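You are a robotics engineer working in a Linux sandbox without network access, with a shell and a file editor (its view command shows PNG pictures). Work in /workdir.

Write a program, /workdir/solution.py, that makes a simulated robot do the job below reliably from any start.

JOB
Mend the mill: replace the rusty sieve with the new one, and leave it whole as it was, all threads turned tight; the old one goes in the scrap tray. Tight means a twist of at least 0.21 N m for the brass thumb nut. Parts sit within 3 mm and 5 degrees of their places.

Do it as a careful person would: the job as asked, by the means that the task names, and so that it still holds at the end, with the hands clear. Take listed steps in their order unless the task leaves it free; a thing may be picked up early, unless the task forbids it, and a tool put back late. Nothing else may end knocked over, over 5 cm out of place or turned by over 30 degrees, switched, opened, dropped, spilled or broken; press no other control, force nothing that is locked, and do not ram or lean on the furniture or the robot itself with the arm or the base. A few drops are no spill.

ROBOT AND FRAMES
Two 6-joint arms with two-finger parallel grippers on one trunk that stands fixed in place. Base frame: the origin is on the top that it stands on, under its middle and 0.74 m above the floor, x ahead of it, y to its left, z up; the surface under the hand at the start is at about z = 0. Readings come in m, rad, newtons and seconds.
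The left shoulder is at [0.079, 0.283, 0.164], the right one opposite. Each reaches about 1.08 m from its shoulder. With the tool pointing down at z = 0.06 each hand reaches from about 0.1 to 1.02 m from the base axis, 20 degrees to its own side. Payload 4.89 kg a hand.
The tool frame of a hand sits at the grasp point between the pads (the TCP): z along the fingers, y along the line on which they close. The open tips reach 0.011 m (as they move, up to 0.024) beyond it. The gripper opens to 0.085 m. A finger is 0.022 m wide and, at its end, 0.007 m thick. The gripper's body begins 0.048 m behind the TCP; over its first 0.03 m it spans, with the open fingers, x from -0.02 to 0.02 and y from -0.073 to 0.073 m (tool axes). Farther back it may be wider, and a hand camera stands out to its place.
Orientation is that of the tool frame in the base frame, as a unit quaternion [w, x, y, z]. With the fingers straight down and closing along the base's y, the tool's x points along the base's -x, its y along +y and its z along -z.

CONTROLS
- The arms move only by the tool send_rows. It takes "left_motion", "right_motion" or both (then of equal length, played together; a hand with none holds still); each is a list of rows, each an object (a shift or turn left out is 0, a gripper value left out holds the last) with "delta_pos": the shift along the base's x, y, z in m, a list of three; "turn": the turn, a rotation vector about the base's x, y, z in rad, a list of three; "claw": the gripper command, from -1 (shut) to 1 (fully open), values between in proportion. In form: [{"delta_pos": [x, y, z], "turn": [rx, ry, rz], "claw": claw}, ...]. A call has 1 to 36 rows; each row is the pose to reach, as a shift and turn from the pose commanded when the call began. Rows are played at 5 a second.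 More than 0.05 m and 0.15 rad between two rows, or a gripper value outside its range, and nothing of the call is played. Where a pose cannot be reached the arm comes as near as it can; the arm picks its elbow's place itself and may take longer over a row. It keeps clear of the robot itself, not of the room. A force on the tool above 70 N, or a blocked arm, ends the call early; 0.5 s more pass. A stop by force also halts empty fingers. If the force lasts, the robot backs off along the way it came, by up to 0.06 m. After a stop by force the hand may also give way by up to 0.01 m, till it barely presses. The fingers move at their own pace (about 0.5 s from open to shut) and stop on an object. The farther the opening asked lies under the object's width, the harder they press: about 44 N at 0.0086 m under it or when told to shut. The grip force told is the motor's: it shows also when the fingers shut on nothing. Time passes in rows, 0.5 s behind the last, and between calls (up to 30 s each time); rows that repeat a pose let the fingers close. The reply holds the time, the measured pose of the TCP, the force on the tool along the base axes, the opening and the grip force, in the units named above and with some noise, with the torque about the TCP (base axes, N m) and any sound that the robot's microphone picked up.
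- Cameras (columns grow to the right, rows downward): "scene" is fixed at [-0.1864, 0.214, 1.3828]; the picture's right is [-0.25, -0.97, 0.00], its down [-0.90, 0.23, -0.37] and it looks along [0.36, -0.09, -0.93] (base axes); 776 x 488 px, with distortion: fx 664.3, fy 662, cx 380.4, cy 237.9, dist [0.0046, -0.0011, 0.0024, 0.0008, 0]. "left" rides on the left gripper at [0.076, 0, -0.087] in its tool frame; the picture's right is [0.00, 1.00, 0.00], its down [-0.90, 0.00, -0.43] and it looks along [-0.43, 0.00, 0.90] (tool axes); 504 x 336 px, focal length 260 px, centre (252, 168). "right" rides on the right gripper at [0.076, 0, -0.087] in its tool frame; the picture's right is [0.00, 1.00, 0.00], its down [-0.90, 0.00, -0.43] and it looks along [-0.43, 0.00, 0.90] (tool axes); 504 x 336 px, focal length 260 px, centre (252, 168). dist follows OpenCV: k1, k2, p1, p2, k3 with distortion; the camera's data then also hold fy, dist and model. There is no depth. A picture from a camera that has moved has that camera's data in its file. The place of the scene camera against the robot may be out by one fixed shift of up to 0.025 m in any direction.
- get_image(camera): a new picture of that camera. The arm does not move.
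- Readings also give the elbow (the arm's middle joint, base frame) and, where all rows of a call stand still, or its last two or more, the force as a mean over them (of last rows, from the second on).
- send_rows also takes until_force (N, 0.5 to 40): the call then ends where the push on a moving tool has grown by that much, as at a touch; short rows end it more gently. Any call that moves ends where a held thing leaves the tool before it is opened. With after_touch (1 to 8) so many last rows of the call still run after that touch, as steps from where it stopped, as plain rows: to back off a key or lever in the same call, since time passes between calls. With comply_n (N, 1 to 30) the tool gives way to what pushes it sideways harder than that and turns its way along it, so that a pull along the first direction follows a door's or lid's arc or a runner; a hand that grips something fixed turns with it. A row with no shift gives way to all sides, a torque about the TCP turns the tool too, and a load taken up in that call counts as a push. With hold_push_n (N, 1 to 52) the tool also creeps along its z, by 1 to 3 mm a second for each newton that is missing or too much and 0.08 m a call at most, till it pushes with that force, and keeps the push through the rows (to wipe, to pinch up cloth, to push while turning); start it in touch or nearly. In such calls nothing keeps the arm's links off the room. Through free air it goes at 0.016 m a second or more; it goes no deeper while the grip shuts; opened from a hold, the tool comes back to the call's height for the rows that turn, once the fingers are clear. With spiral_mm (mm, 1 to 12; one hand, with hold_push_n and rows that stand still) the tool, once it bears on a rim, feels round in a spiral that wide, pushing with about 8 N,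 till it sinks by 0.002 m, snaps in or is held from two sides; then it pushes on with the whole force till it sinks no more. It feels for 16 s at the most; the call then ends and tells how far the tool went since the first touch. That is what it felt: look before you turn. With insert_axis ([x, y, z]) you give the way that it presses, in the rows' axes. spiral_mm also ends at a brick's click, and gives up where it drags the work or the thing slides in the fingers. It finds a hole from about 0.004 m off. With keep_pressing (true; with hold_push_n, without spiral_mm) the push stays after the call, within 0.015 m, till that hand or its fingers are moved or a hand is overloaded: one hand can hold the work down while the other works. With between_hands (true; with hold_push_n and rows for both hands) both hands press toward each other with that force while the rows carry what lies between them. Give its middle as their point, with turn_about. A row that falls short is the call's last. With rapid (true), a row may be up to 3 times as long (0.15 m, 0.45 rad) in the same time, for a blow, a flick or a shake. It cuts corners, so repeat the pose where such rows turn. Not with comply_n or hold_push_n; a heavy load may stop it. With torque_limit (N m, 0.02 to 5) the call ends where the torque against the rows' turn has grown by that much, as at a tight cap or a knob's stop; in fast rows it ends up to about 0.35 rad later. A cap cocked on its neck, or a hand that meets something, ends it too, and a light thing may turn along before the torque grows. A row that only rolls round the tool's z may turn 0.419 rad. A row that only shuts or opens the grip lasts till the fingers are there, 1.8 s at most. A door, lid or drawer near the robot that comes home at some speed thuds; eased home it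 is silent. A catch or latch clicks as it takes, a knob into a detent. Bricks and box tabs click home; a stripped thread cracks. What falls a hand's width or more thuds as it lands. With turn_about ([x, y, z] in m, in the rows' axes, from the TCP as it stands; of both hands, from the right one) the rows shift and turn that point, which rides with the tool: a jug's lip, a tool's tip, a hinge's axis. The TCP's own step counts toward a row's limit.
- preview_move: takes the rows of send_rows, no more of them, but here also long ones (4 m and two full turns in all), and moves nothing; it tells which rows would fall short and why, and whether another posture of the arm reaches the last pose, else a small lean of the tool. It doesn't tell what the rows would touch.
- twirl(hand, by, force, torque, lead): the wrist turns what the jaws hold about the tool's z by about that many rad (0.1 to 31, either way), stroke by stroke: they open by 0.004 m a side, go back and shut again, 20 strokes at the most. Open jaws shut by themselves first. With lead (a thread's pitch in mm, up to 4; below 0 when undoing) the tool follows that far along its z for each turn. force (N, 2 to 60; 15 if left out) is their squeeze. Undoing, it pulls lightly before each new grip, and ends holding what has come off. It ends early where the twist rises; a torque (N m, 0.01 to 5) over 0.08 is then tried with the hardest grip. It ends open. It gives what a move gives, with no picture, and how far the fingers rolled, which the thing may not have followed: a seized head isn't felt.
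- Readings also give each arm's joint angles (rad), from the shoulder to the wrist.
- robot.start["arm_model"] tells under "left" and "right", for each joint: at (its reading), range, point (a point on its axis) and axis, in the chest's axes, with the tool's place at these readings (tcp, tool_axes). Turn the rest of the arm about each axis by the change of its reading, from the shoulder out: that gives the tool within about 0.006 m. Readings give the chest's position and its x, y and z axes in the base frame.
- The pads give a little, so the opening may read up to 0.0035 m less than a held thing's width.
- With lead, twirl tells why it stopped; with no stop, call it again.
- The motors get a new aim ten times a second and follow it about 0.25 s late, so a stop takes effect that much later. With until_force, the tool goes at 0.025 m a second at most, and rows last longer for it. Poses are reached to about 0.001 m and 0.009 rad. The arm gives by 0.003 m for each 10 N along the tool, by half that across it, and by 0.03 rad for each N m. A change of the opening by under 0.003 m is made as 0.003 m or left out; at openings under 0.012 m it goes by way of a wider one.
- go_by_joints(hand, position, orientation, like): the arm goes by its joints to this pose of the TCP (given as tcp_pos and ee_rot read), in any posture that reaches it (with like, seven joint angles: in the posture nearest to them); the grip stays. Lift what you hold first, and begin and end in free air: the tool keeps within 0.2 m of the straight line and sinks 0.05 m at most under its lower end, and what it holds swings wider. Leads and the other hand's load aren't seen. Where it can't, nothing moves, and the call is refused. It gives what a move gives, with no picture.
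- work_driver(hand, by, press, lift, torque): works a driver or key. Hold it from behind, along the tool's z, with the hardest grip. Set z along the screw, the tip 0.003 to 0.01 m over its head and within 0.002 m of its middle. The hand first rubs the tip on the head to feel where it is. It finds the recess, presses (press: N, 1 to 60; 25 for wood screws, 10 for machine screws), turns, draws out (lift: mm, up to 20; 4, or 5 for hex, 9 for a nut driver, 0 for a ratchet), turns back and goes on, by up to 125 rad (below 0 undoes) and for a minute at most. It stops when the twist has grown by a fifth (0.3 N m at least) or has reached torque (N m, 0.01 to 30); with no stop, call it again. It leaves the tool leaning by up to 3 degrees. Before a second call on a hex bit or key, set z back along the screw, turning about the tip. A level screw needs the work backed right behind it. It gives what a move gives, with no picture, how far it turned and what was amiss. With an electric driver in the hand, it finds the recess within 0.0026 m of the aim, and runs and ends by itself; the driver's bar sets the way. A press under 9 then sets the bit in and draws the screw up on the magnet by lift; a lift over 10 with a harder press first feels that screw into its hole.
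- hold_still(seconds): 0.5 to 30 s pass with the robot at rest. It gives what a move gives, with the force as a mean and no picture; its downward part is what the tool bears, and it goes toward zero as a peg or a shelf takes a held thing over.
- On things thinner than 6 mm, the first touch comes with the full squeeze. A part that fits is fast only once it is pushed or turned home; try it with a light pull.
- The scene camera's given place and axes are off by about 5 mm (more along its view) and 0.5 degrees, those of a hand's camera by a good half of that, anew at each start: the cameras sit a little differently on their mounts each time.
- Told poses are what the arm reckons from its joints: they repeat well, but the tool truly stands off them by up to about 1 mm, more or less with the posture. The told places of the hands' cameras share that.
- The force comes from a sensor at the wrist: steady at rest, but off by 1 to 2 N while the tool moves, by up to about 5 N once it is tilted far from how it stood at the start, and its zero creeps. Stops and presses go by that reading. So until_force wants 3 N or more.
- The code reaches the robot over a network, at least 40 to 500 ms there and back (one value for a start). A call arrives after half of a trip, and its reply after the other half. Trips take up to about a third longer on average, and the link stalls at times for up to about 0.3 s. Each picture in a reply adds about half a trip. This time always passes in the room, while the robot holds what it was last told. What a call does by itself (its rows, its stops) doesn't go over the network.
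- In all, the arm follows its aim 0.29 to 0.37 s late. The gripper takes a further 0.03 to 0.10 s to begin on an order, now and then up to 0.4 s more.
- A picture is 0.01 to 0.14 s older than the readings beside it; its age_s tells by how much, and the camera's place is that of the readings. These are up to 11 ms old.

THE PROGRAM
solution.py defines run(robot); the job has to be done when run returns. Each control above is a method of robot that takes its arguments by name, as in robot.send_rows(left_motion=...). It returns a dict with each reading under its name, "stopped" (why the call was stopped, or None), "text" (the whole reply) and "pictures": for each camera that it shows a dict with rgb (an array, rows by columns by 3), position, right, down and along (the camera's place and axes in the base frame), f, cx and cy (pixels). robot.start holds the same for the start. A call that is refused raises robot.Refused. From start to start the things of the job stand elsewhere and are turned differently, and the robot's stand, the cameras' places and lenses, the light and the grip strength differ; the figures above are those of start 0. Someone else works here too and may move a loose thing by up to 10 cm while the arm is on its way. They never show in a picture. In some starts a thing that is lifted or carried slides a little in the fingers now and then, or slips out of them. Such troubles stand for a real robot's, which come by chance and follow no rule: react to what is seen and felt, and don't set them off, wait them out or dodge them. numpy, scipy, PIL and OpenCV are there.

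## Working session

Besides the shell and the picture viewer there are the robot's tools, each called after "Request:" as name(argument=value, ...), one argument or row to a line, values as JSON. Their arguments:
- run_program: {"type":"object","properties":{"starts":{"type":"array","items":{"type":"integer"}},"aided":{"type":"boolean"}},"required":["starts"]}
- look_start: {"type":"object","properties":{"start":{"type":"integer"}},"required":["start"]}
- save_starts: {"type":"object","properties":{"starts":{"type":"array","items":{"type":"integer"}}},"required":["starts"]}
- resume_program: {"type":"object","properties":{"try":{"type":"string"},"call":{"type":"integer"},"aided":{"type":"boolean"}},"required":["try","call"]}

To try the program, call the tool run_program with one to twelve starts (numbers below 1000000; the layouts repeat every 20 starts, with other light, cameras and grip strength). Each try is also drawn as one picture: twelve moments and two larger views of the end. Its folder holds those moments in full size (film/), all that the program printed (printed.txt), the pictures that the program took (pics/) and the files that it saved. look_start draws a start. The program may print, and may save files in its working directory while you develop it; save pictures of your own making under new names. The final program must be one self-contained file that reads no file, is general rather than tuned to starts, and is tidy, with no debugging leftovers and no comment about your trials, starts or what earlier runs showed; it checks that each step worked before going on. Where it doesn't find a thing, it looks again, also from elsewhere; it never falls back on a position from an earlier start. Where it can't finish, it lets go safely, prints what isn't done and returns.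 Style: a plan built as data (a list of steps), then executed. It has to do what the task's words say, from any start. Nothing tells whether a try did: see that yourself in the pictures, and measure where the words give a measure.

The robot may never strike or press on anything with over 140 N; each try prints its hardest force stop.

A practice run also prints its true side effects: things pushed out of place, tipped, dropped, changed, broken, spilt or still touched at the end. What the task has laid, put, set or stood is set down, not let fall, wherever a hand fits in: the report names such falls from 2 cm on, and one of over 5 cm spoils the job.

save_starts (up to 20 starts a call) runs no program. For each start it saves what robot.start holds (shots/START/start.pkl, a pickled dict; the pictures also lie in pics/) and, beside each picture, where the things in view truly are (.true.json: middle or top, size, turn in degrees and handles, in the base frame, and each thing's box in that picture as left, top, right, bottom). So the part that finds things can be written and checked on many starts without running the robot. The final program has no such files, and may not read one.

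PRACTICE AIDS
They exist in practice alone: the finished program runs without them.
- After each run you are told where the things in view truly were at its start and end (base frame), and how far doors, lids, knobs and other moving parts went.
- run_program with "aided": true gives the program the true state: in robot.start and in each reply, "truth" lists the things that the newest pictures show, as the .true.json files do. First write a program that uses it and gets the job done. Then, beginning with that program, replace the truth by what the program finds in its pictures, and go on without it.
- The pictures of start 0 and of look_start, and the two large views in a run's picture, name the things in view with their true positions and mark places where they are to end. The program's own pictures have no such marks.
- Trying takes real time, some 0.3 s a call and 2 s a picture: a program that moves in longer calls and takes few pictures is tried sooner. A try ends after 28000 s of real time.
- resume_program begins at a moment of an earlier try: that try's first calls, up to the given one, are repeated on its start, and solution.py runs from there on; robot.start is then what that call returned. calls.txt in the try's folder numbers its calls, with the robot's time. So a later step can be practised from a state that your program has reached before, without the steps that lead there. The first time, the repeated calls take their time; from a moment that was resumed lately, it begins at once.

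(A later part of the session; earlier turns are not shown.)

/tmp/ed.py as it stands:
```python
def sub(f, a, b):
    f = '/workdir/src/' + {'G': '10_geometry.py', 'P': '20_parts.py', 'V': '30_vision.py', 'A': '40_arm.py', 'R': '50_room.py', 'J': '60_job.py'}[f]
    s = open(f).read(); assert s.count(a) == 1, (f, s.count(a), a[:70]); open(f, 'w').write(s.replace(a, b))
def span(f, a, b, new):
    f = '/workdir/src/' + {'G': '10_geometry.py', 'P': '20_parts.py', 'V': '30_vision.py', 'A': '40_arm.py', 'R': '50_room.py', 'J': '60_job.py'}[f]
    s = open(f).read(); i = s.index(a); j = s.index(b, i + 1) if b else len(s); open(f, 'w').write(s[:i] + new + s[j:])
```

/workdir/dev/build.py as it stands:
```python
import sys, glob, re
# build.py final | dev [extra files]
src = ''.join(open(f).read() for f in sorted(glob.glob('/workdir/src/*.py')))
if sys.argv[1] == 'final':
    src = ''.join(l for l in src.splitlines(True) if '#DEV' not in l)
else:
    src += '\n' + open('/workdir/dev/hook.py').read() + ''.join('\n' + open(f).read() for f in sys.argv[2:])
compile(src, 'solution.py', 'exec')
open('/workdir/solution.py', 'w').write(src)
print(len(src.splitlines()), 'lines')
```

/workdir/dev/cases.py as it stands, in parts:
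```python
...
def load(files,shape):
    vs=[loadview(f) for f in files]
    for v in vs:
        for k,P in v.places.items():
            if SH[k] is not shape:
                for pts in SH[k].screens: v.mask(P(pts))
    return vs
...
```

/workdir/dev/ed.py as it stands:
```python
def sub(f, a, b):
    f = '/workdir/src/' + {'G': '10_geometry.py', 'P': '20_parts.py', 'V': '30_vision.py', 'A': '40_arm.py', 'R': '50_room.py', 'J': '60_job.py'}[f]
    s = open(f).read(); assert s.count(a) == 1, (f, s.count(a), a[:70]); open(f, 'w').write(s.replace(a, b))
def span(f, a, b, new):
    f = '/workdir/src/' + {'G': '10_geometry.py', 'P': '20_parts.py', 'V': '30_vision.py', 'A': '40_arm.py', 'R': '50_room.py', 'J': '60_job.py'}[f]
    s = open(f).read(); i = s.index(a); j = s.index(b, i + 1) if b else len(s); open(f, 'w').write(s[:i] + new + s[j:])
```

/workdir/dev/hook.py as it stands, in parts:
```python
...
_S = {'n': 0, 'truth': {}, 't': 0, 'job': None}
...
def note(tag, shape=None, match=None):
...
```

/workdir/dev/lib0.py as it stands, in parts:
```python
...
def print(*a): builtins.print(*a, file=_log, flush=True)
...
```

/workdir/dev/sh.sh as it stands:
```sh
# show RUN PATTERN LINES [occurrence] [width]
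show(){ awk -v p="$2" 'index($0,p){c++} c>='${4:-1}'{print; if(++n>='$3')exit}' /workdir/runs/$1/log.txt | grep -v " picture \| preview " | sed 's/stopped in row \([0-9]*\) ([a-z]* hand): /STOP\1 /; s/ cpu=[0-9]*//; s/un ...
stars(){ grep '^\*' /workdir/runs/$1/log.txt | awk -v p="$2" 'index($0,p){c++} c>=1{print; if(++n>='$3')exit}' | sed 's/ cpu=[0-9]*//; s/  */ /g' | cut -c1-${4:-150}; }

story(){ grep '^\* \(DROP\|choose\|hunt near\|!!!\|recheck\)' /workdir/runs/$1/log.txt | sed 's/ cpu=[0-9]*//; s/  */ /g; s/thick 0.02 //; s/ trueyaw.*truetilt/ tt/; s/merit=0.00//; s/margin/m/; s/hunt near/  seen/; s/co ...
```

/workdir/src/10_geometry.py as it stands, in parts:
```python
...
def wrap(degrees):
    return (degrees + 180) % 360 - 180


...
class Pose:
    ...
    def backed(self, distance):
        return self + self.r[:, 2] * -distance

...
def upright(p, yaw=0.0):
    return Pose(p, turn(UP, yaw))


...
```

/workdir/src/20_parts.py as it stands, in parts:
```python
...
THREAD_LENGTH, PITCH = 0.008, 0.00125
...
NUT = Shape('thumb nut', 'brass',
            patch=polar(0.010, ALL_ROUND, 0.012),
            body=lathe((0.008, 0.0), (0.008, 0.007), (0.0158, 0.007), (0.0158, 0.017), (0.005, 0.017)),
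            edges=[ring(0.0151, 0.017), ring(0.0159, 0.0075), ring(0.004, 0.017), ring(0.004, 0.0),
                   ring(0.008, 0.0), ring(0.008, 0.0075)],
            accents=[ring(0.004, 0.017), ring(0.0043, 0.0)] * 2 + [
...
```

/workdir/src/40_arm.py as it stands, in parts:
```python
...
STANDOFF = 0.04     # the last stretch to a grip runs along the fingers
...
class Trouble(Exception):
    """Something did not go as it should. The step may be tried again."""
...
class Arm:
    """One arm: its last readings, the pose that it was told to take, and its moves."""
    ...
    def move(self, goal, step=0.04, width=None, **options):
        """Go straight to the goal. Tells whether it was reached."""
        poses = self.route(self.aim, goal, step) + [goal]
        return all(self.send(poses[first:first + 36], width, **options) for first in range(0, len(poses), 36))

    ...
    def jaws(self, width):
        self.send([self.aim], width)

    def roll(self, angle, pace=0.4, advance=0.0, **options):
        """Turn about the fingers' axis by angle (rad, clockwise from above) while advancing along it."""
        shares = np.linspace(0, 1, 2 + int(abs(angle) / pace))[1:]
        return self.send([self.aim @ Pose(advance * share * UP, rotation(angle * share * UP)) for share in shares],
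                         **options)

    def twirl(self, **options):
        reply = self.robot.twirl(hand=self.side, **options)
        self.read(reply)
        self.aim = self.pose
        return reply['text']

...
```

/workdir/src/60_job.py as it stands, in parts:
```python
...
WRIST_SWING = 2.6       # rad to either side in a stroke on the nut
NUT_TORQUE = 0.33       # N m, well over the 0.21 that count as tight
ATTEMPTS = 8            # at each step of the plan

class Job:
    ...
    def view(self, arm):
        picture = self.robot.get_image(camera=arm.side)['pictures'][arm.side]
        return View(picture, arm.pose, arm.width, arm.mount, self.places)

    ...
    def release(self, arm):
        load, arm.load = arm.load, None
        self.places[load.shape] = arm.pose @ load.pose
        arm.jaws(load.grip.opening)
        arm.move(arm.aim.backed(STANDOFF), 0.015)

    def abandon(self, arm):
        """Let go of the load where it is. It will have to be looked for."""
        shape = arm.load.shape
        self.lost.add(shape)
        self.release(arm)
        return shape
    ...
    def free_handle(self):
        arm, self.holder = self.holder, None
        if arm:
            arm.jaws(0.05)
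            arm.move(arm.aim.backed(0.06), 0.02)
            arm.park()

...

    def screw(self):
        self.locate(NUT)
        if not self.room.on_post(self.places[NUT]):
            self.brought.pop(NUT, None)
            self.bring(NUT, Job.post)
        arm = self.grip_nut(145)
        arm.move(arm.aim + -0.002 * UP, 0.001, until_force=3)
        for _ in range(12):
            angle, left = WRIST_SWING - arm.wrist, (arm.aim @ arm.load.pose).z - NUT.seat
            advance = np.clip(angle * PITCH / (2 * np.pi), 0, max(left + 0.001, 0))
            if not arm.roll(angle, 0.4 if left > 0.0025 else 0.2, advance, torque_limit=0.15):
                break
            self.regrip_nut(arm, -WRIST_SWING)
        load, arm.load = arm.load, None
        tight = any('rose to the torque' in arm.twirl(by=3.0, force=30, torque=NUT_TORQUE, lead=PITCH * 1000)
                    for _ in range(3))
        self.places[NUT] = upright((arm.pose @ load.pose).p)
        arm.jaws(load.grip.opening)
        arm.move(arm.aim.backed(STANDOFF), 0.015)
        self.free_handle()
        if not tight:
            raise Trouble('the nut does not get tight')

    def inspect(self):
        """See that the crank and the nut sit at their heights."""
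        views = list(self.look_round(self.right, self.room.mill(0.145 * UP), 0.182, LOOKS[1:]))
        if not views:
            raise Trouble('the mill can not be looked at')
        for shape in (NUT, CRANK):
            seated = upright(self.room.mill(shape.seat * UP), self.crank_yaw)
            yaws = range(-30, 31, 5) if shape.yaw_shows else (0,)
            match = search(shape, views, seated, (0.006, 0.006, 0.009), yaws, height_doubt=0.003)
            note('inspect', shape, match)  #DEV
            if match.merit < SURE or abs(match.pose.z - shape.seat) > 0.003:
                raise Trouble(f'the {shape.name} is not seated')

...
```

Request:
run_program(
  starts=[106,107,108,109],
  aided=true,
)

```text
start 106: the program ran to its end; ended at 794 s after 397 calls; force stops 0; side effects: none; picture: runs/032_start106/film.png
truly, at the start (base frame, m): vegetable mill bowl middle [0.261, 0.035, 0.085], turned -92.0 degrees; new sieve middle [0.198, 0.203, 0.024], turned -92.0 degrees; mill crank middle [0.236, -0.005, 0.114], turned -92.0 degrees; brass thumb nut middle [0.236, 0.012, 0.146], turned -92.0 degrees; rusty sieve middle [0.236, 0.012, 0.06], turned -92.0 degrees; scrap top [0.203, -0.212, 0.016], turned -92.0 degrees; leaflet middle [0.614, 0.077, 0.133], turned -90.0 degrees; cheese mill middle [0.835, -0.288, 0.245], turned 90.0 degrees; cheese dish middle [0.835, -0.2, 0.14], turned 90.0 degrees; nutcracker lever middle [0.807, -0.465, 0.286], turned to 0.0 degrees (shut 0.0, open 77.0); spinner crank middle [0.895, 0.058, 0.282], turned to -0.0 degrees (shut 0.0, open 360.0); spinner lid middle [0.897, 0.01, 0.243], turned to -0.0 degrees (shut 0.0, open 95.0)
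truly, at the end (base frame, m): vegetable mill bowl middle [0.26, 0.037, 0.085], turned -95.0 degrees; new sieve middle [0.234, 0.016, 0.06], turned -114.0 degrees; mill crank middle [0.233, -0.001, 0.114], turned -92.0 degrees; brass thumb nut middle [0.234, 0.015, 0.146], turned -4.0 degrees; rusty sieve middle [0.205, -0.216, 0.028], turned -93.0 degrees; scrap top [0.203, -0.212, 0.016], turned -92.0 degrees; nutcracker lever middle [0.807, -0.465, 0.286], turned to 0.0 degrees (shut 0.0, open 77.0)
truly, parts that move: nutcracker lever turns from 0 (shut) to 77 (open) degrees: 0 at the start, 0 to 0 on the way, 0 at the end; spinner crank turns from 0 (shut) to 360 (open) degrees: -0 at the start, -0 to -0 on the way, -0 at the end; spinner lid turns from 0 (shut) to 95 (open) degrees: -0 at the start, -0 to -0 on the way, -0 at the end; cheese mill crank turns from 0 (shut) to 360 (open) degrees: -0 at the start, -0 to -0 on the way, -0 at the end
seat the new sieve: the new sieve slipped out of the fingers
The mill is mended.

start 107: the program ran to its end; ended at 631 s after 337 calls; force stops 0; side effects: none; picture: runs/032_start107/film.png
truly, at the start (base frame, m): vegetable mill bowl middle [0.309, 0.02, 0.085], turned -88.0 degrees; new sieve middle [0.234, 0.184, 0.024], turned -88.0 degrees; mill crank middle [0.286, -0.021, 0.114], turned -88.0 degrees; brass thumb nut middle [0.286, -0.004, 0.146], turned -88.0 degrees; leaflet middle [0.653, 0.01, 0.133], turned -91.0 degrees; cheese mill middle [0.885, -0.338, 0.245], turned 90.0 degrees; nutcracker lever middle [0.857, -0.515, 0.286], turned to 0.0 degrees (shut 0.0, open 77.0); cheese dish middle [0.885, -0.25, 0.14], turned 90.0 degrees; mill board middle [0.346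, -0.002, 0.006], turned -88.0 degrees; spinner crank middle [0.945, 0.007, 0.282], turned to -0.0 degrees (shut 0.0, open 360.0); spinner lid middle [0.947, -0.04, 0.243], turned to -0.0 degrees (shut 0.0, open 95.0)
truly, at the end (base frame, m): vegetable mill bowl middle [0.31, 0.019, 0.085], turned -86.0 degrees; mill crank middle [0.289, -0.023, 0.114], turned -86.0 degrees; brass thumb nut middle [0.288, -0.007, 0.146], turned 0.0 degrees; rusty sieve middle [0.27, -0.233, 0.028], turned -84.0 degrees; scrap tray middle [0.269, -0.23, 0.021], turned -88.0 degrees
truly, parts that move: nutcracker lever turns from 0 (shut) to 77 (open) degrees: 0 at the start, 0 to 0 on the way, 0 at the end; spinner crank turns from 0 (shut) to 360 (open) degrees: -0 at the start, -0 to -0 on the way, -0 at the end; spinner lid turns from 0 (shut) to 95 (open) degrees: -0 at the start, -0 to -0 on the way, -0 at the end
The mill is mended.

start 108: the program ran to its end; ended at 928 s after 449 calls; force stops 0; side effects: none; picture: runs/032_start108/film.png
truly, at the start (base frame, m): vegetable mill bowl middle [0.316, 0.028, 0.085], turned -87.0 degrees; new sieve middle [0.24, 0.191, 0.024], turned -87.0 degrees; mill crank middle [0.294, -0.014, 0.114], turned -87.0 degrees; brass thumb nut middle [0.294, 0.003, 0.146], turned -87.0 degrees; rusty sieve middle [0.294, 0.003, 0.06], turned -87.0 degrees; scrap top [0.279, -0.222, 0.016], turned -87.0 degrees; leaflet middle [0.667, -0.098, 0.133], turned -90.0 degrees; cheese mill middle [0.885, -0.338, 0.245], turned 90.0 degrees; scrap tray middle [0.279, -0.222, 0.021], turned -87.0 degrees
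truly, at the end (base frame, m): vegetable mill bowl middle [0.316, 0.025, 0.085], turned -86.0 degrees; mill crank middle [0.295, -0.016, 0.114], turned -87.0 degrees; brass thumb nut middle [0.294, 0.0, 0.146], turned 9.0 degrees; rusty sieve middle [0.28, -0.225, 0.028], turned -86.0 degrees; scrap top [0.279, -0.222, 0.016], turned -87.0 degrees; scrap tray middle [0.279, -0.222, 0.021], turned -87.0 degrees
lay the crank aside: the crank slipped out of the fingers
The mill is mended.

start 109: the program ran to its end; ended at 789 s after 391 calls; force stops 0; side effects: none; picture: runs/032_start109/film.png
truly, at the start (base frame, m): vegetable mill bowl middle [0.311, 0.046, 0.085], turned -91.0 degrees; new sieve middle [0.245, 0.213, 0.024], turned -91.0 degrees; mill crank middle [0.286, 0.006, 0.114], turned -91.0 degrees; brass thumb nut middle [0.287, 0.023, 0.146], turned -91.0 degrees; rusty sieve middle [0.287, 0.023, 0.06], turned -91.0 degrees; scrap top [0.258, -0.202, 0.016], turned -91.0 degrees; leaflet middle [0.66, -0.123, 0.133], turned -88.0 degrees; mill board middle [0.347, 0.022, 0.006], turned -91.0 degrees; scrap tray middle [0.258, -0.202, 0.021], turned -91.0 degrees; spinner crank middle [0.945, 0.008, 0.282], turned to -0.0 degrees (shut 0.0, open 360.0)
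truly, at the end (base frame, m): vegetable mill bowl middle [0.309, 0.048, 0.085], turned -91.0 degrees; new sieve middle [0.285, 0.024, 0.06], turned -84.0 degrees; mill crank middle [0.285, 0.008, 0.114], turned -89.0 degrees; brass thumb nut middle [0.285, 0.025, 0.146], turned -21.0 degrees; rusty sieve middle [0.259, -0.204, 0.028], turned -90.0 degrees; scrap top [0.258, -0.202, 0.016], turned -91.0 degrees; scrap tray middle [0.258, -0.202, 0.021], turned -91.0 degrees
truly, parts that move: spinner crank turns from 0 (shut) to 360 (open) degrees: -0 at the start, -0 to -0 on the way, -0 at the end
seat the new sieve: the new sieve slipped out of the fingers
The mill is mended.
```

```bash
cd /workdir && for s in 106 107 108 109; do grep TWIST runs/032_start$s/log.txt | awk '{printf "%s:%s ", $5, $7} END{print " sign", $3}'; done; . dev/sh.sh; for s in 106 108 109; do echo == $s; story 032_start$s; done
```

```text
29.5:0.080 29.1:0.210 28.2:0.250 27.7:0.210 27.3:0.280 26.5:0.170 25.7:0.220 25.0:0.080 24.1:0.080 23.7:0.180 22.7:0.140 22.0:0.220 21.6:0.180 20.6:0.050  sign 1
29.8:0.130 29.1:0.010 28.5:0.230 27.7:0.230 26.9:0.230 26.2:0.080 25.9:0.210 24.8:-0.100 24.2:0.120 23.5:0.120 23.0:0.090 21.9:-0.110 21.4:0.130 20.8:-0.090  sign 1
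29.2:0.010 28.6:-0.200 28.1:-0.140 27.5:-0.010 27.0:-0.050 26.0:0.100 25.5:-0.010 24.8:0.040 24.4:0.300 23.8:0.190 23.1:0.050 22.5:0.100 21.9:0.310 21.0:0.130  sign 1
29.7:0.260 29.3:0.070 28.5:0.110 27.8:0.190 27.2:0.380 26.6:0.290 26.0:0.320 25.4:0.260 24.8:0.300 24.1:0.310 23.5:0.230 22.6:0.420 22.0:0.360 21.5:0.430  sign 1
== 106
* choose right m 0.005 take 30/30 leave 30/30 exits 1 rusty sieve p=[ 204 -213 16. ] yaw=0 tilt=0 
* choose left m 0.005 take 0/30 leave 0/30 exits 1 new sieve p=[233 16. 48. ] yaw=0 tilt=0 
* !!!!! seat the new sieve: the new sieve slipped out of the fingers
*   seen new sieve p=[198 198 12. ] yaw=-132 tilt=1 merit=1.11 ERR=[ 0 -1 -0. ] tt=0
* choose left m 0.005 take 17/30 leave 0/30 exits 1 new sieve p=[233 16. 48. ] yaw=-150 tilt=0 
== 108
* !!!!! lay the crank aside: the crank slipped out of the fingers
*   seen crank p=[327. -91. 136] yaw=-179 tilt=136 merit=0.82 ERR=[-0 -1. 1] tt=136
* recheck thumb nut p=[ 432 -184 12. ] yaw=-177 tilt=0 merit=0.92 ERR=[ 0 -1 -0] tt=0
* choose right m 0.005 take 118/67 leave -72/70 exits 1 crank p=[451 -81 12. ] yaw=62 tilt=0 
*   seen crank p=[450 -83. 12] yaw=62 tilt=0 merit=1.02 ERR=[-0 -1 0] tt=0
* choose right m 0.005 take 30/30 leave 30/30 exits 1 rusty sieve p=[ 280. -225 16. ] yaw=0 tilt=0 
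* choose left m 0.005 take 0/30 leave 0/30 exits 1 new sieve p=[292 1 48. ] yaw=0 tilt=0 
== 109
* choose right m 0.005 take 30/30 leave 30/30 exits 1 rusty sieve p=[ 259 -203 16. ] yaw=0 tilt=0 
* choose left m 0.005 take 0/30 leave 0/30 exits 1 new sieve p=[286 25. 48. ] yaw=0 tilt=0 
* !!!!! seat the new sieve: the new sieve slipped out of the fingers
*   seen new sieve p=[243 212 12. ] yaw=142 tilt=0 merit=1.13 ERR=[-0 -0 0. ] tt=0
* choose left m 0.005 take -8/30 leave 0/30 exits 1 new sieve p=[286 25. 48. ] yaw=150 tilt=0 
```

```bash
cd /workdir && sed -n 24,49p dev/hook.py | cut -c1-330; . dev/sh.sh; show 032_start107 "===== measure" 44 1 120 | grep -v TWIST | tail -26; show 032_start107 "the torque grew" 3 1 220
```

```text
    def __init__(s, robot):
        s.r = robot; s.start = robot.start; s.Refused = robot.Refused; s.last = robot.start; s.calls = 0
    def __getattr__(s, name):
        def call(**k):
            s.calls += 1
            try: r = getattr(s.r, name)(**k)
            except s.Refused as e: _say(f'#{s.calls} REFUSED', name, e); raise
            if name == 'get_image':
                _S['n'] += 1; cam = k['camera']; pic = dict(r['pictures'][cam])
                _S['truth'] = {x['name']: x for x in (r.get('truth') or [])}
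                job = _S['job']; arm = getattr(job, cam, None)
                f = f"{_S['n']:03d}_{cam[0]}"
                cv2.imwrite(f + '.png', pic.pop('rgb')[:, :, ::-1])
                pic.update(truth=r.get('truth'), last={a: b for a, b in s.last.items() if a not in ('pictures', 'truth', 'arm_model')},
                           mount=None if arm is None else arm.mount, places={sh.name: (P.p, P.r) for sh, P in job.places.items()})
                _pk.dump(pic, open(f + '.pkl', 'wb')); _say(f'#{s.calls} picture {f}')
            elif name == 'preview_move':
                if 'every row' not in r['text']: _say(f'#{s.calls} preview', r['text'][:150])
            else:
                s.last = r; h = k.get('hand') or ('left' if 'left_motion' in k else 'right')
                opt = {a: b for a, b in k.items() if not a.endswith('motion')}
                extra = [l for l in r['text'].split('\n') if not l.startswith(('left', 'right', 'chest', 'time', 'stopped', 'stops so far'))]
                w, *v = r[h + '_ee_rot']; M = Rotation.from_quat([*v, w]).as_matrix() @ DOWNWARD
                _say(f"#{s.calls} [{r['time']:.0f}] {h[0]} {np.round(np.array(r[h + '_tcp_pos']) * 1000, 1)} yaw={bearing((M[0, 0] + M[1, 1], M[1, 0] - M[0, 1])):.0f}/{np.degrees(np.arccos(min(1, M[2, 2]))):.0f} w={r[h + '_width'] * 1000:.1f} F={r[h + '_contact_force']} Mz={r[h + '_moment'][2]} {opt or ''} {str(r['stopped'] or '
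            return r
        return call
#292 [570] l [400.2 121.4 115.4] yaw=-132/20 w=25.2 F=[-0.8, 0.8, 3.9] Mz=0.07 
#293 [573] r [286.7 -5.8 215.1] yaw=30/0 w=50.4 F=[-0.3, -0.5, 0.1] Mz=0.0 
* confirm thumb nut p=[287.1 -7. 139.1] yaw=0.0 tilt=0.0 merit=0.88 ERR=[ 0.1 -1. 1.6] trueyaw=0.0 truetilt=0
#295 [575] r [286.8 -6.5 215.1] yaw=30/0 w=50.4 F=[-0.5, -0.3, 0.4] Mz=0.0 
#296 [576] r [286.8 -6.6 207.5] yaw=30/0 w=50.0 F=[-0.6, 0.1, 0.4] Mz=0.01 {'uf': 6} 
* confirm thumb nut p=[286.9 -7.1 139.1] yaw=0.0 tilt=0.0 merit=0.85 ERR=[-0.1 -1.1 1.6] trueyaw=0.0 truetilt=0
#298 [578] r [287.4 -7.6 206.4] yaw=30/0 w=50.0 F=[-0.2, 0.0, 0.5] Mz=0.01 
#299 [580] r [287.3 -7.2 166.7] yaw=30/0 w=50.0 F=[-0.1, -0.2, 0.5] Mz=0.01 {'uf': 5} 
#300 [582] r [287.3 -6.8 167.1] yaw=30/0 w=31.9 F=[-1.5, 3.5, 0.6] Mz=0.08 
* confirm thumb nut p=[287.9 -7.9 139.1] yaw=0.0 tilt=0.0 merit=0.75 ERR=[-0.1 -0.9 1.6] trueyaw=0.0 truetilt=0
#302 [583] r [287.2 -6.8 167.1] yaw=30/0 w=31.9 F=[-1.4, 0.5, 0.7] Mz=0.21 
#303 [585] r [287.1 -6.8 167.1] yaw=30/0 w=31.9 F=[-1.6, 0.6, 0.2] Mz=0.13 {'seconds': 0.6} 
#304 [586] r [286.8 -7.1 167. ] yaw=29/0 w=31.9 F=[-0.9, 0.4, 0.4] Mz=0.3 
#305 [587] r [286.8 -7.1 167. ] yaw=29/0 w=31.9 F=[-1.2, 0.4, 0.2] Mz=0.01 {'seconds': 0.6} 
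#306 [588] r [286.8 -7.2 167. ] yaw=28/0 w=31.9 F=[-1.3, 0.8, 0.4] Mz=0.22 
#307 [589] r [286.7 -7.1 167. ] yaw=28/0 w=31.9 F=[-1.5, 0.0, 0.8] Mz=0.23 {'seconds': 0.6} 
#308 [590] r [286.9 -7.2 167. ] yaw=28/0 w=31.9 F=[-1.6, 3.2, 0.2] Mz=0.19 
#309 [592] r [286.9 -7.3 167. ] yaw=28/0 w=31.9 F=[-1.8, 2.7, 0.4] Mz=0.23 {'seconds': 0.6} 
#310 [593] r [286.8 -7.3 167. ] yaw=27/0 w=31.9 F=[-1.0, 1.0, 0.1] Mz=0.27 
#311 [594] r [286.7 -7.3 167. ] yaw=27/0 w=31.9 F=[-1.3, 1.0, 0.0] Mz=0.23 {'seconds': 0.6} 
#312 [595] r [286.9 -7.4 167. ] yaw=26/0 w=31.9 F=[-2.0, 3.8, 0.2] Mz=0.18 
#313 [596] r [286.9 -7.4 167. ] yaw=26/0 w=31.9 F=[-1.3, 3.0, 0.0] Mz=0.08 {'seconds': 0.6} 
#314 [597] r [286.6 -7.3 166.9] yaw=26/0 w=31.9 F=[-1.5, 0.5, -0.3] Mz=0.18 
#315 [598] r [286.7 -7.4 166.9] yaw=26/0 w=31.9 F=[-1.3, 1.0, -0.1] Mz=0.21 {'seconds': 0.6} 
#316 [599] r [286.7 -7.2 166.9] yaw=25/0 w=31.9 F=[-0.8, 0.1, 0.2] Mz=0.19 
#317 [601] r [286.6 -7.3 166.9] yaw=25/0 w=31.5 F=[-0.6, 0.4, -0.2] Mz=-0.1 {'seconds': 0.6} 
#268 [511] r [286.7 -5.6 167.2] yaw=84/1 w=30.9 F=[0.5, 0.8, -0.2] Mz=-0.19 {'torque_limit': 0.15} STOP11 the torque grew by the amoun 
#269 [523] r [286.8 -5.8 167.1] yaw=76/0 w=47.3 F=[0.1, 0.2, -0.2] Mz=0.01 {'hand': 'right', 'by': 3.0, 'force': 30, 'torque': 0.33, 'lead': 1.25} the twist at the wrist rose to the torque asked for fingers rolled: 0.122
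#270 [524] r [286.8 -5.8 167.1] yaw=76/0 w=50.0 F=[0.0, 0.0, -0.2] Mz=0.02 
```

```bash
cd /workdir && for s in 106 107 108 109; do grep "rose to" runs/032_start$s/log.txt | cut -c1-60; grep twirl runs/032_start$s/calls.txt; done; cat > solution.py <<'E'
import numpy as np
def run(robot):
    def truth():
        T = {t['name']: t for t in robot.get_image(camera='right')['truth']}
        return T.get('brass thumb nut', {}).get('yaw'), T.get('vegetable mill bowl', {}).get('yaw')
    r = robot.send_rows(right_motion=[{'claw': 2 * 0.023 / 0.085 - 1}] * 3)
    out = [f"grip w={r['right_width']} Mz={r['right_moment'][2]} {truth()}"]
    for k in range(20):
        r = robot.send_rows(right_motion=[{'turn': [0, 0, 0.026]}] * 4)
        out.append(f"{(k + 1) * 1.5}:{r['right_moment'][2]} w{r['right_width'] * 1000:.1f} {truth()}")
    print(' | '.join(out))
E
```

```text
#330 [686] r [234.5  14.4 166.6] yaw=74/0 w=47.2 F=[-0.1, 0.
330 686.5 s twirl
#269 [523] r [286.8  -5.8 167.1] yaw=76/0 w=47.3 F=[0.1, 0.2
269 522.9 s twirl
#382 [814] r [293.6   0.5 166.8] yaw=87/0 w=47.3 F=[0.8, 0.1
382 813.5 s twirl
#323 [680] r [285.2  22.5 166.5] yaw=88/0 w=47.1 F=[-0.3, -1
323 680.4 s twirl
```

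Request:
resume_program(
  try="032_start107",
  call=269,
  aided=true,
)

```text
start 107: the program ran to its end; ended at 561 s after 42 calls; force stops 0; side effects: vm bowl is still touched; vm nut is still touched; picture: runs/033_start107/film.png
truly, at the start (base frame, m): vegetable mill bowl middle [0.309, 0.02, 0.085], turned -88.0 degrees; new sieve middle [0.234, 0.184, 0.024], turned -88.0 degrees; mill crank middle [0.286, -0.021, 0.114], turned -88.0 degrees; brass thumb nut middle [0.286, -0.004, 0.146], turned -88.0 degrees; leaflet middle [0.653, 0.01, 0.133], turned -91.0 degrees; cheese mill middle [0.885, -0.338, 0.245], turned 90.0 degrees; nutcracker lever middle [0.857, -0.515, 0.286], turned to 0.0 degrees (shut 0.0, open 77.0); cheese dish middle [0.885, -0.25, 0.14], turned 90.0 degrees; mill board middle [0.346, -0.002, 0.006], turned -88.0 degrees; spinner crank middle [0.945, 0.007, 0.282], turned to -0.0 degrees (shut 0.0, open 360.0); spinner lid middle [0.947, -0.04, 0.243], turned to -0.0 degrees (shut 0.0, open 95.0)
truly, at the end (base frame, m): vegetable mill bowl middle [0.31, 0.019, 0.085], turned -87.0 degrees; new sieve middle [0.287, -0.007, 0.06], turned -87.0 degrees; mill crank middle [0.288, -0.022, 0.114], turned -86.0 degrees; brass thumb nut middle [0.287, -0.006, 0.146], turned 29.0 degrees; rusty sieve middle [0.27, -0.233, 0.028], turned -84.0 degrees; mill board middle [0.346, -0.002, 0.006], turned -88.0 degrees; leaflet middle [0.653, 0.01, 0.133], turned -91.0 degrees; scrap tray middle [0.269, -0.23, 0.021], turned -88.0 degrees
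truly, parts that move: nutcracker lever turns from 0 (shut) to 77 (open) degrees: 0 at the start, 0 to 0 on the way, 0 at the end; spinner crank turns from 0 (shut) to 360 (open) degrees: -0 at the start, -0 to -0 on the way, -0 at the end; spinner lid turns from 0 (shut) to 95 (open) degrees: -0 at the start, -0 to -0 on the way, -0 at the end
grip w=0.0313 Mz=-0.05 (0.0, -87.0) | 1.5:-0.27 w31.3 (1.0, -87.0) | 3.0:-0.3 w31.3 (2.0, -87.0) | 4.5:-0.18 w31.3 (4.0, -87.0) | 6.0:-0.11 w31.3 (5.0, -87.0) | 7.5:-0.1 w31.3 (7.0, -87.0) | 9.0:-0.18 w31.3 (8.0, -87.0) | 10.5:-0.17 w31.3 (10.0, -87.0) | 12.0:-0.09 w31.3 (11.0, -87.0) | 13.5:-0.03 w31.3 (13.0, -87.0) | 15.0:-0.04 w31.3 (14.0, -87.0) | 16.5:-0.08 w31.3 (16.0, -87.0) | 18.0:-0.08 w31.3 (17.0, -87.0) | 19.5:-0.08 w31.3 (19.0, -87.0) | 21.0:-0.02 w31.3 (20.0, -87.0) | 22.5:-0.06 w31.3 (22.0, -87.0) | 24.0:0.01 w31.3 (23.0, -87.0) | 25.5:0.02 w31.3 (25.0, -87.0) | 27.0:-0.02 w31.3 (26.0, -87.0) | 28.5:-0.04 w31.3 (28.0, -87.0) | 30.0:-0.04 w31.3 (29.0, -87.0)
```

```bash
cd /workdir && . dev/sh.sh; show 032_start107 "===== unscrew" 24 1 110 | tail -8; cat > solution.py <<'E'
import numpy as np
def run(robot):
    def truth():
        T = {t['name']: t for t in robot.get_image(camera='right')['truth']}
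        return T.get('brass thumb nut', {}).get('yaw')
    r = robot.send_rows(right_motion=[{'claw': 2 * 0.023 / 0.085 - 1}] * 3)
    a = truth(); out = [f"grip w={r['right_width']} Mz={r['right_moment'][2]} {a}"]
    for k in range(20):
        m = [robot.send_rows(right_motion=[{'turn': [0, 0, 0.0087]}] * 2)['right_moment'][2] for _ in range(3)]
        out.append(f"{(truth() - a + 180) % 360 - 180:.0f}:{-np.mean(m):.2f}")
    print(' '.join(out))
E
```

```text
#50 [82] r [286.5 -5.6 206.2] yaw=-100/0 w=50.4 F=[0.3, 0.0, 0.2] Mz=0.02 
#51 [84] r [286.7 -5.2 166. ] yaw=-100/0 w=50.4 F=[0.0, -0.1, 0.4] Mz=0.02 {'uf': 5} 
#52 [85] r [286.2 -5.4 166.1] yaw=-100/0 w=31.3 F=[-2.2, -1.2, 0.7] Mz=-0.08 
* confirm thumb nut p=[287. -5.6 138. ] yaw=0.0 tilt=0.0 merit=0.62 ERR=[ 1. -0.6 0.5] trueyaw=-88.0 truetilt=
#54 [88] r [286.7 -5.3 166.2] yaw=-65/0 w=31.3 F=[0.0, -0.1, 1.1] Mz=-0.04 
#55 [91] r [286.1 -5.3 167.2] yaw=-166/0 w=31.3 F=[-3.3, 1.6, 0.9] Mz=-0.02 
#56 [92] r [287.3 -5.6 167.2] yaw=-166/0 w=42.4 F=[-0.2, 0.2, -0.4] Mz=0.0 
#57 [96] r [286.8 -5.2 166.9] yaw=-105/0 w=42.4 F=[-0.1, 0.2, -0.5] Mz=0.01 
```

Request:
resume_program(
  try="032_start108",
  call=382,
  aided=true,
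)

```text
start 108: the program ran to its end; ended at 902 s after 82 calls; force stops 0; side effects: vm bowl is still touched; vm nut is still touched; picture: runs/034_start108/film.png
truly, at the start (base frame, m): vegetable mill bowl middle [0.316, 0.028, 0.085], turned -87.0 degrees; new sieve middle [0.24, 0.191, 0.024], turned -87.0 degrees; mill crank middle [0.294, -0.014, 0.114], turned -87.0 degrees; brass thumb nut middle [0.294, 0.003, 0.146], turned -87.0 degrees; rusty sieve middle [0.294, 0.003, 0.06], turned -87.0 degrees; scrap top [0.279, -0.222, 0.016], turned -87.0 degrees; leaflet middle [0.667, -0.098, 0.133], turned -90.0 degrees; cheese mill middle [0.885, -0.338, 0.245], turned 90.0 degrees; scrap tray middle [0.279, -0.222, 0.021], turned -87.0 degrees
truly, at the end (base frame, m): vegetable mill bowl middle [0.316, 0.026, 0.085], turned -86.0 degrees; new sieve middle [0.294, 0.001, 0.06], turned -86.0 degrees; mill crank middle [0.295, -0.016, 0.114], turned -87.0 degrees; brass thumb nut middle [0.294, 0.0, 0.146], turned 40.0 degrees; rusty sieve middle [0.28, -0.226, 0.028], turned -86.0 degrees; scrap top [0.279, -0.222, 0.016], turned -87.0 degrees; mill board middle [0.354, 0.006, 0.006], turned -87.0 degrees; scrap tray middle [0.279, -0.222, 0.021], turned -87.0 degrees; leaflet middle [0.667, -0.098, 0.133], turned -90.0 degrees
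grip w=0.0313 Mz=-0.16 10.0 1:0.31 2:0.30 3:0.29 5:0.21 6:0.18 8:0.20 9:0.24 11:0.17 13:0.17 14:0.15 16:0.13 17:0.10 19:0.08 21:0.08 22:0.04 24:0.03 25:0.04 27:0.02 29:0.02 30:0.04
```

Request:
resume_program(
  try="032_start106",
  call=330,
  aided=true,
)

```text
start 106: the program ran to its end; ended at 765 s after 82 calls; force stops 0; side effects: vm bowl is still touched; vm nut is still touched; picture: runs/035_start106/film.png
truly, at the start (base frame, m): vegetable mill bowl middle [0.261, 0.035, 0.085], turned -92.0 degrees; new sieve middle [0.198, 0.203, 0.024], turned -92.0 degrees; mill crank middle [0.236, -0.005, 0.114], turned -92.0 degrees; brass thumb nut middle [0.236, 0.012, 0.146], turned -92.0 degrees; rusty sieve middle [0.236, 0.012, 0.06], turned -92.0 degrees; scrap top [0.203, -0.212, 0.016], turned -92.0 degrees; leaflet middle [0.614, 0.077, 0.133], turned -90.0 degrees; cheese mill middle [0.835, -0.288, 0.245], turned 90.0 degrees; cheese dish middle [0.835, -0.2, 0.14], turned 90.0 degrees; nutcracker lever middle [0.807, -0.465, 0.286], turned to 0.0 degrees (shut 0.0, open 77.0); spinner crank middle [0.895, 0.058, 0.282], turned to -0.0 degrees (shut 0.0, open 360.0); spinner lid middle [0.897, 0.01, 0.243], turned to -0.0 degrees (shut 0.0, open 95.0)
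truly, at the end (base frame, m): vegetable mill bowl middle [0.26, 0.037, 0.085], turned -94.0 degrees; new sieve middle [0.235, 0.015, 0.06], turned -113.0 degrees; mill crank middle [0.235, -0.002, 0.114], turned -90.0 degrees; brass thumb nut middle [0.235, 0.014, 0.146], turned 27.0 degrees; rusty sieve middle [0.206, -0.216, 0.028], turned -93.0 degrees; scrap top [0.203, -0.212, 0.016], turned -92.0 degrees; mill board middle [0.296, 0.01, 0.006], turned -92.0 degrees; leaflet middle [0.614, 0.077, 0.133], turned -90.0 degrees; scrap tray middle [0.203, -0.212, 0.021], turned -92.0 degrees
truly, parts that move: nutcracker lever turns from 0 (shut) to 77 (open) degrees: 0 at the start, 0 to 0 on the way, 0 at the end; spinner crank turns from 0 (shut) to 360 (open) degrees: -0 at the start, -0 to -0 on the way, -0 at the end; spinner lid turns from 0 (shut) to 95 (open) degrees: -0 at the start, -0 to -0 on the way, -0 at the end
grip w=0.0308 Mz=0.15 -2.0 1:0.20 3:0.09 4:0.18 5:0.12 7:0.21 8:0.14 10:0.07 11:0.04 13:0.02 14:0.10 16:0.04 17:0.07 19:0.03 20:0.06 22:0.03 23:0.01 25:0.01 26:0.03 28:0.03 29:0.02
```

```bash
cd /workdir && cat > solution.py <<'E'
import numpy as np
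def run(robot):
    def truth():
        T = {t['name']: t for t in robot.get_image(camera='right')['truth']}
        return T.get('brass thumb nut', {}).get('yaw'), T.get('vegetable mill bowl', {}).get('yaw')
    print('start', truth())
    for T in (0.33, 0.33, 0.40, 0.45, 0.5, 0.6, 0.8, 1.0, 1.5):
        r = robot.twirl(hand='right', by=1.0, force=30, torque=T, lead=1.25)
        extra = [l for l in r['text'].split('\n') if not l.startswith(('left', 'right', 'chest', 'time', 'stops so far'))]
        print(T, truth(), ' '.join(extra)[:130])
E
```

```text
(no output)
```

Request:
resume_program(
  try="032_start106",
  call=330,
  aided=true,
)

```text
start 106: the program ran to its end; ended at 797 s after 19 calls; force stops 0; side effects: vm bowl is still touched; picture: runs/036_start106/film.png
truly, at the start (base frame, m): vegetable mill bowl middle [0.261, 0.035, 0.085], turned -92.0 degrees; new sieve middle [0.198, 0.203, 0.024], turned -92.0 degrees; mill crank middle [0.236, -0.005, 0.114], turned -92.0 degrees; brass thumb nut middle [0.236, 0.012, 0.146], turned -92.0 degrees; rusty sieve middle [0.236, 0.012, 0.06], turned -92.0 degrees; scrap top [0.203, -0.212, 0.016], turned -92.0 degrees; leaflet middle [0.614, 0.077, 0.133], turned -90.0 degrees; cheese mill middle [0.835, -0.288, 0.245], turned 90.0 degrees; cheese dish middle [0.835, -0.2, 0.14], turned 90.0 degrees; nutcracker lever middle [0.807, -0.465, 0.286], turned to 0.0 degrees (shut 0.0, open 77.0); spinner crank middle [0.895, 0.058, 0.282], turned to -0.0 degrees (shut 0.0, open 360.0); spinner lid middle [0.897, 0.01, 0.243], turned to -0.0 degrees (shut 0.0, open 95.0)
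truly, at the end (base frame, m): vegetable mill bowl middle [0.259, 0.038, 0.085], turned -94.0 degrees; new sieve middle [0.234, 0.016, 0.06], turned -113.0 degrees; mill crank middle [0.233, -0.001, 0.114], turned -91.0 degrees; brass thumb nut middle [0.233, 0.016, 0.146], turned -12.0 degrees; rusty sieve middle [0.206, -0.215, 0.028], turned -93.0 degrees; scrap top [0.203, -0.212, 0.016], turned -92.0 degrees; mill board middle [0.297, 0.01, 0.006], turned -92.0 degrees; leaflet middle [0.614, 0.077, 0.133], turned -90.0 degrees; scrap tray middle [0.203, -0.212, 0.021], turned -92.0 degrees
truly, parts that move: nutcracker lever turns from 0 (shut) to 77 (open) degrees: 0 at the start, 0 to 0 on the way, 0 at the end; spinner crank turns from 0 (shut) to 360 (open) degrees: -0 at the start, -0 to -0 on the way, -0 at the end; spinner lid turns from 0 (shut) to 95 (open) degrees: -0 at the start, -0 to -0 on the way, -0 at the end
start (-2.0, -94.0)
0.33 (-5.0, -94.0) fingers rolled: 0.0 strokes: 2 stopped: the twist at the wrist rose to the torque asked for
0.33 (-7.0, -94.0) fingers rolled: 0.017 strokes: 2 stopped: the twist at the wrist rose to the torque asked for
0.4 (-9.0, -94.0) fingers rolled: 0.0 strokes: 2 stopped: the twist at the wrist rose to the torque asked for
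0.45 (-10.0, -94.0) fingers rolled: 0.995 strokes: 1
0.5 (-10.0, -94.0) fingers rolled: 0.017 strokes: 2 stopped: the twist at the wrist rose to the torque asked for
0.6 (-10.0, -94.0) fingers rolled: 0.995 strokes: 1
0.8 (-11.0, -94.0) fingers rolled: 0.995 strokes: 2
1.0 (-11.0, -94.0) fingers rolled: 0.995 strokes: 2
1.5 (-12.0, -94.0) fingers rolled: 0.995 strokes: 2
```

```bash
cd /workdir && cat > solution.py <<'E'
import numpy as np
def run(robot):
    def truth():
        T = {t['name']: t for t in robot.get_image(camera='right')['truth']}
        return T.get('brass thumb nut', {}).get('yaw')
    r = robot.send_rows(right_motion=[{'claw': -1}] * 3)
    a = truth(); print(f"grip w={r['right_width']} F={r['right_gripper_force']} Mz={r['right_moment'][2]} {a}")
    for sign, n in ((-1, 24), (1, 20)):
        out = []
        for k in range(n):
            rs = [robot.send_rows(right_motion=[{'turn': [0, 0, sign * 0.0087 * (1 + (sign < 0) * 0.33)]}] * 2) for _ in range(3)]
            out.append(f"{(truth() - a + 180) % 360 - 180:.0f}:{np.mean([r['right_moment'][2] for r in rs]):.2f}")
        print(sign, ' '.join(out), rs[-1]['right_width'])
E
```

```text
(no output)
```

Request:
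resume_program(
  try="032_start106",
  call=330,
  aided=true,
)

```text
start 106: the program ran to its end; ended at 858 s after 178 calls; force stops 0; side effects: vm bowl is still touched; vm nut is still touched; picture: runs/037_start106/film.png
truly, at the start (base frame, m): vegetable mill bowl middle [0.261, 0.035, 0.085], turned -92.0 degrees; new sieve middle [0.198, 0.203, 0.024], turned -92.0 degrees; mill crank middle [0.236, -0.005, 0.114], turned -92.0 degrees; brass thumb nut middle [0.236, 0.012, 0.146], turned -92.0 degrees; rusty sieve middle [0.236, 0.012, 0.06], turned -92.0 degrees; scrap top [0.203, -0.212, 0.016], turned -92.0 degrees; leaflet middle [0.614, 0.077, 0.133], turned -90.0 degrees; cheese mill middle [0.835, -0.288, 0.245], turned 90.0 degrees; cheese dish middle [0.835, -0.2, 0.14], turned 90.0 degrees; nutcracker lever middle [0.807, -0.465, 0.286], turned to 0.0 degrees (shut 0.0, open 77.0); spinner crank middle [0.895, 0.058, 0.282], turned to -0.0 degrees (shut 0.0, open 360.0); spinner lid middle [0.897, 0.01, 0.243], turned to -0.0 degrees (shut 0.0, open 95.0)
truly, at the end (base frame, m): vegetable mill bowl middle [0.26, 0.037, 0.085], turned -94.0 degrees; new sieve middle [0.235, 0.015, 0.06], turned -113.0 degrees; mill crank middle [0.235, -0.002, 0.114], turned -90.0 degrees; brass thumb nut middle [0.235, 0.014, 0.146], turned 7.0 degrees; rusty sieve middle [0.205, -0.216, 0.028], turned -93.0 degrees; scrap top [0.203, -0.212, 0.016], turned -92.0 degrees; mill board middle [0.296, 0.01, 0.006], turned -92.0 degrees; leaflet middle [0.614, 0.077, 0.133], turned -90.0 degrees; scrap tray middle [0.203, -0.212, 0.021], turned -92.0 degrees
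truly, parts that move: nutcracker lever turns from 0 (shut) to 77 (open) degrees: 0 at the start, 0 to 0 on the way, 0 at the end; spinner crank turns from 0 (shut) to 360 (open) degrees: -0 at the start, -0 to -0 on the way, -0 at the end; spinner lid turns from 0 (shut) to 95 (open) degrees: -0 at the start, -0 to -0 on the way, -0 at the end
grip w=0.0308 F=31.4 Mz=0.15 -2.0
-1 0:0.26 -1:0.27 -3:0.41 -4:0.31 -5:0.45 -6:0.45 -7:0.47 -8:0.35 -8:0.36 -9:0.35 -9:0.38 -10:0.27 -10:0.25 -10:0.27 -10:0.22 -10:0.21 -10:0.10 -10:0.12 -10:0.05 -10:0.13 -11:0.26 -11:0.39 -12:0.41 -13:0.48 0.0311
1 -13:0.15 -13:-0.09 -12:-0.20 -12:-0.22 -11:-0.34 -10:-0.39 -9:-0.23 -9:-0.22 -7:-0.22 -6:-0.21 -5:-0.30 -4:-0.16 -2:-0.26 -1:-0.26 1:-0.15 2:-0.19 4:-0.12 6:-0.16 8:-0.16 9:-0.09 0.0311
```

Request:
resume_program(
  try="032_start107",
  call=51,
  aided=true,
)

```text
start 107: the program ran to its end; ended at 256 s after 178 calls; force stops 0; side effects: vm bowl is still touched; vm nut is still touched; picture: runs/038_start107/film.png
truly, at the start (base frame, m): vegetable mill bowl middle [0.309, 0.02, 0.085], turned -88.0 degrees; new sieve middle [0.234, 0.184, 0.024], turned -88.0 degrees; mill crank middle [0.286, -0.021, 0.114], turned -88.0 degrees; brass thumb nut middle [0.286, -0.004, 0.146], turned -88.0 degrees; leaflet middle [0.653, 0.01, 0.133], turned -91.0 degrees; cheese mill middle [0.885, -0.338, 0.245], turned 90.0 degrees; nutcracker lever middle [0.857, -0.515, 0.286], turned to 0.0 degrees (shut 0.0, open 77.0); cheese dish middle [0.885, -0.25, 0.14], turned 90.0 degrees; mill board middle [0.346, -0.002, 0.006], turned -88.0 degrees; spinner crank middle [0.945, 0.007, 0.282], turned to -0.0 degrees (shut 0.0, open 360.0); spinner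 lid middle [0.947, -0.04, 0.243], turned to -0.0 degrees (shut 0.0, open 95.0)
truly, at the end (base frame, m): vegetable mill bowl middle [0.319, 0.009, 0.089], turned -82.0 degrees; new sieve middle [0.235, 0.183, 0.024], turned -88.0 degrees; mill crank middle [0.303, -0.035, 0.118], turned -82.0 degrees; brass thumb nut middle [0.303, -0.019, 0.151], turned -87.0 degrees; rusty sieve middle [0.297, -0.017, 0.065], turned -82.0 degrees; mill board middle [0.347, -0.003, 0.006], turned -88.0 degrees; scrap tray middle [0.27, -0.231, 0.021], turned -88.0 degrees; leaflet middle [0.653, 0.01, 0.133], turned -91.0 degrees
truly, parts that move: nutcracker lever turns from 0 (shut) to 77 (open) degrees: 0 at the start, 0 to 0 on the way, 0 at the end; spinner crank turns from 0 (shut) to 360 (open) degrees: -0 at the start, -0 to -0 on the way, -0 at the end; spinner lid turns from 0 (shut) to 95 (open) degrees: -0 at the start, -0 to -0 on the way, -0 at the end
grip w=0.0313 F=32.5 Mz=0.0 -88.0
-1 0:0.18 -1:0.14 -2:0.16 -4:0.24 -5:0.32 -6:0.36 -8:0.38 -9:0.51 -10:0.44 -11:0.35 -12:0.34 -12:0.35 -13:0.35 -13:0.24 -13:0.33 -13:0.29 -13:0.23 -13:0.23 -12:0.23 -11:0.22 -11:0.19 -10:0.13 -10:0.10 -9:0.07 0.0315
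1 -9:-0.08 -8:-0.26 -7:-0.23 -7:-0.18 -6:-0.21 -5:-0.30 -4:-0.25 -4:-0.29 -3:-0.22 -3:-0.28 -2:-0.19 -1:-0.23 -1:-0.22 -1:-0.18 0:-0.20 0:-0.10 1:-0.15 1:-0.13 1:-0.10 1:-0.06 0.0313
```

```bash
cd /workdir && python3 - <<'E'
import sys; sys.path.insert(0,'dev')
from ed import *
sub('J',"NUT_TORQUE = 0.33       # N m, well over the 0.21 that count as tight\n","NUT_TORQUE = 0.36       # N m, well over the 0.21 that count as tight\n")
span('J',"        load, arm.load = arm.load, None\n        tight = any(","    def inspect(",'''        load, arm.load = arm.load, None
        tight = self.tighten(arm)
        self.places[NUT] = upright((arm.pose @ load.pose).p)
        arm.jaws(load.grip.opening)
        arm.move(arm.aim.backed(STANDOFF), 0.015)
        self.free_handle()
        if not tight:
            raise Trouble('the nut does not get tight')

''')
sub('J',"    def screw(self):",'''    def tighten(self, arm):
        """Twist the nut up to its torque, and twice more, as the torque reads roughly. Tells whether it got there."""
        def rises(angle):
            return 'rose to the torque' in arm.twirl(by=angle, force=30, torque=NUT_TORQUE, lead=PITCH * 1000)

        tight = any(rises(3.0) for _ in range(3))
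        return any([tight, rises(0.3), rises(0.3)])

    def screw(self):''')
E
cat > dev/torque.py <<'E'
# ---- dev: measure the twist at which the tightened nut gives
def _yaws(job, arm):
    job.view(arm); T = _S['truth']
    return T.get('brass thumb nut', {}).get('yaw', 0) - T.get('vegetable mill bowl', {}).get('yaw', 0)
_twirl, _tighten = Arm.twirl, Job.tighten
def _dtwirl(self, **k):
    job = _S['job']; a = _yaws(job, self); t = _twirl(self, **k)
    note(f"TWIRL {_yaws(job, self) - a:.0f} {'rose' if 'rose to' in t else 'slid'}"); return t
def _dtighten(job, arm):
    tight = _tighten(job, arm)
    a = _yaws(job, arm); arm.jaws(0.023); out = [f"F={job.robot.last[arm.side + '_gripper_force']}"]
    for k in range(16):
        m = []
        for _ in range(4): arm.roll(-0.0087); m.append(job.robot.last[arm.side + '_moment'][2])
        out.append(f"{wrap(_yaws(job, arm) - a):.0f}:{-np.mean(m):.2f}")
    note('TWIST ' + ' '.join(out))
    return tight
Arm.twirl, Job.tighten = _dtwirl, _dtighten
E
python3 dev/build.py dev dev/torque.py
```

```text
1776 lines
```

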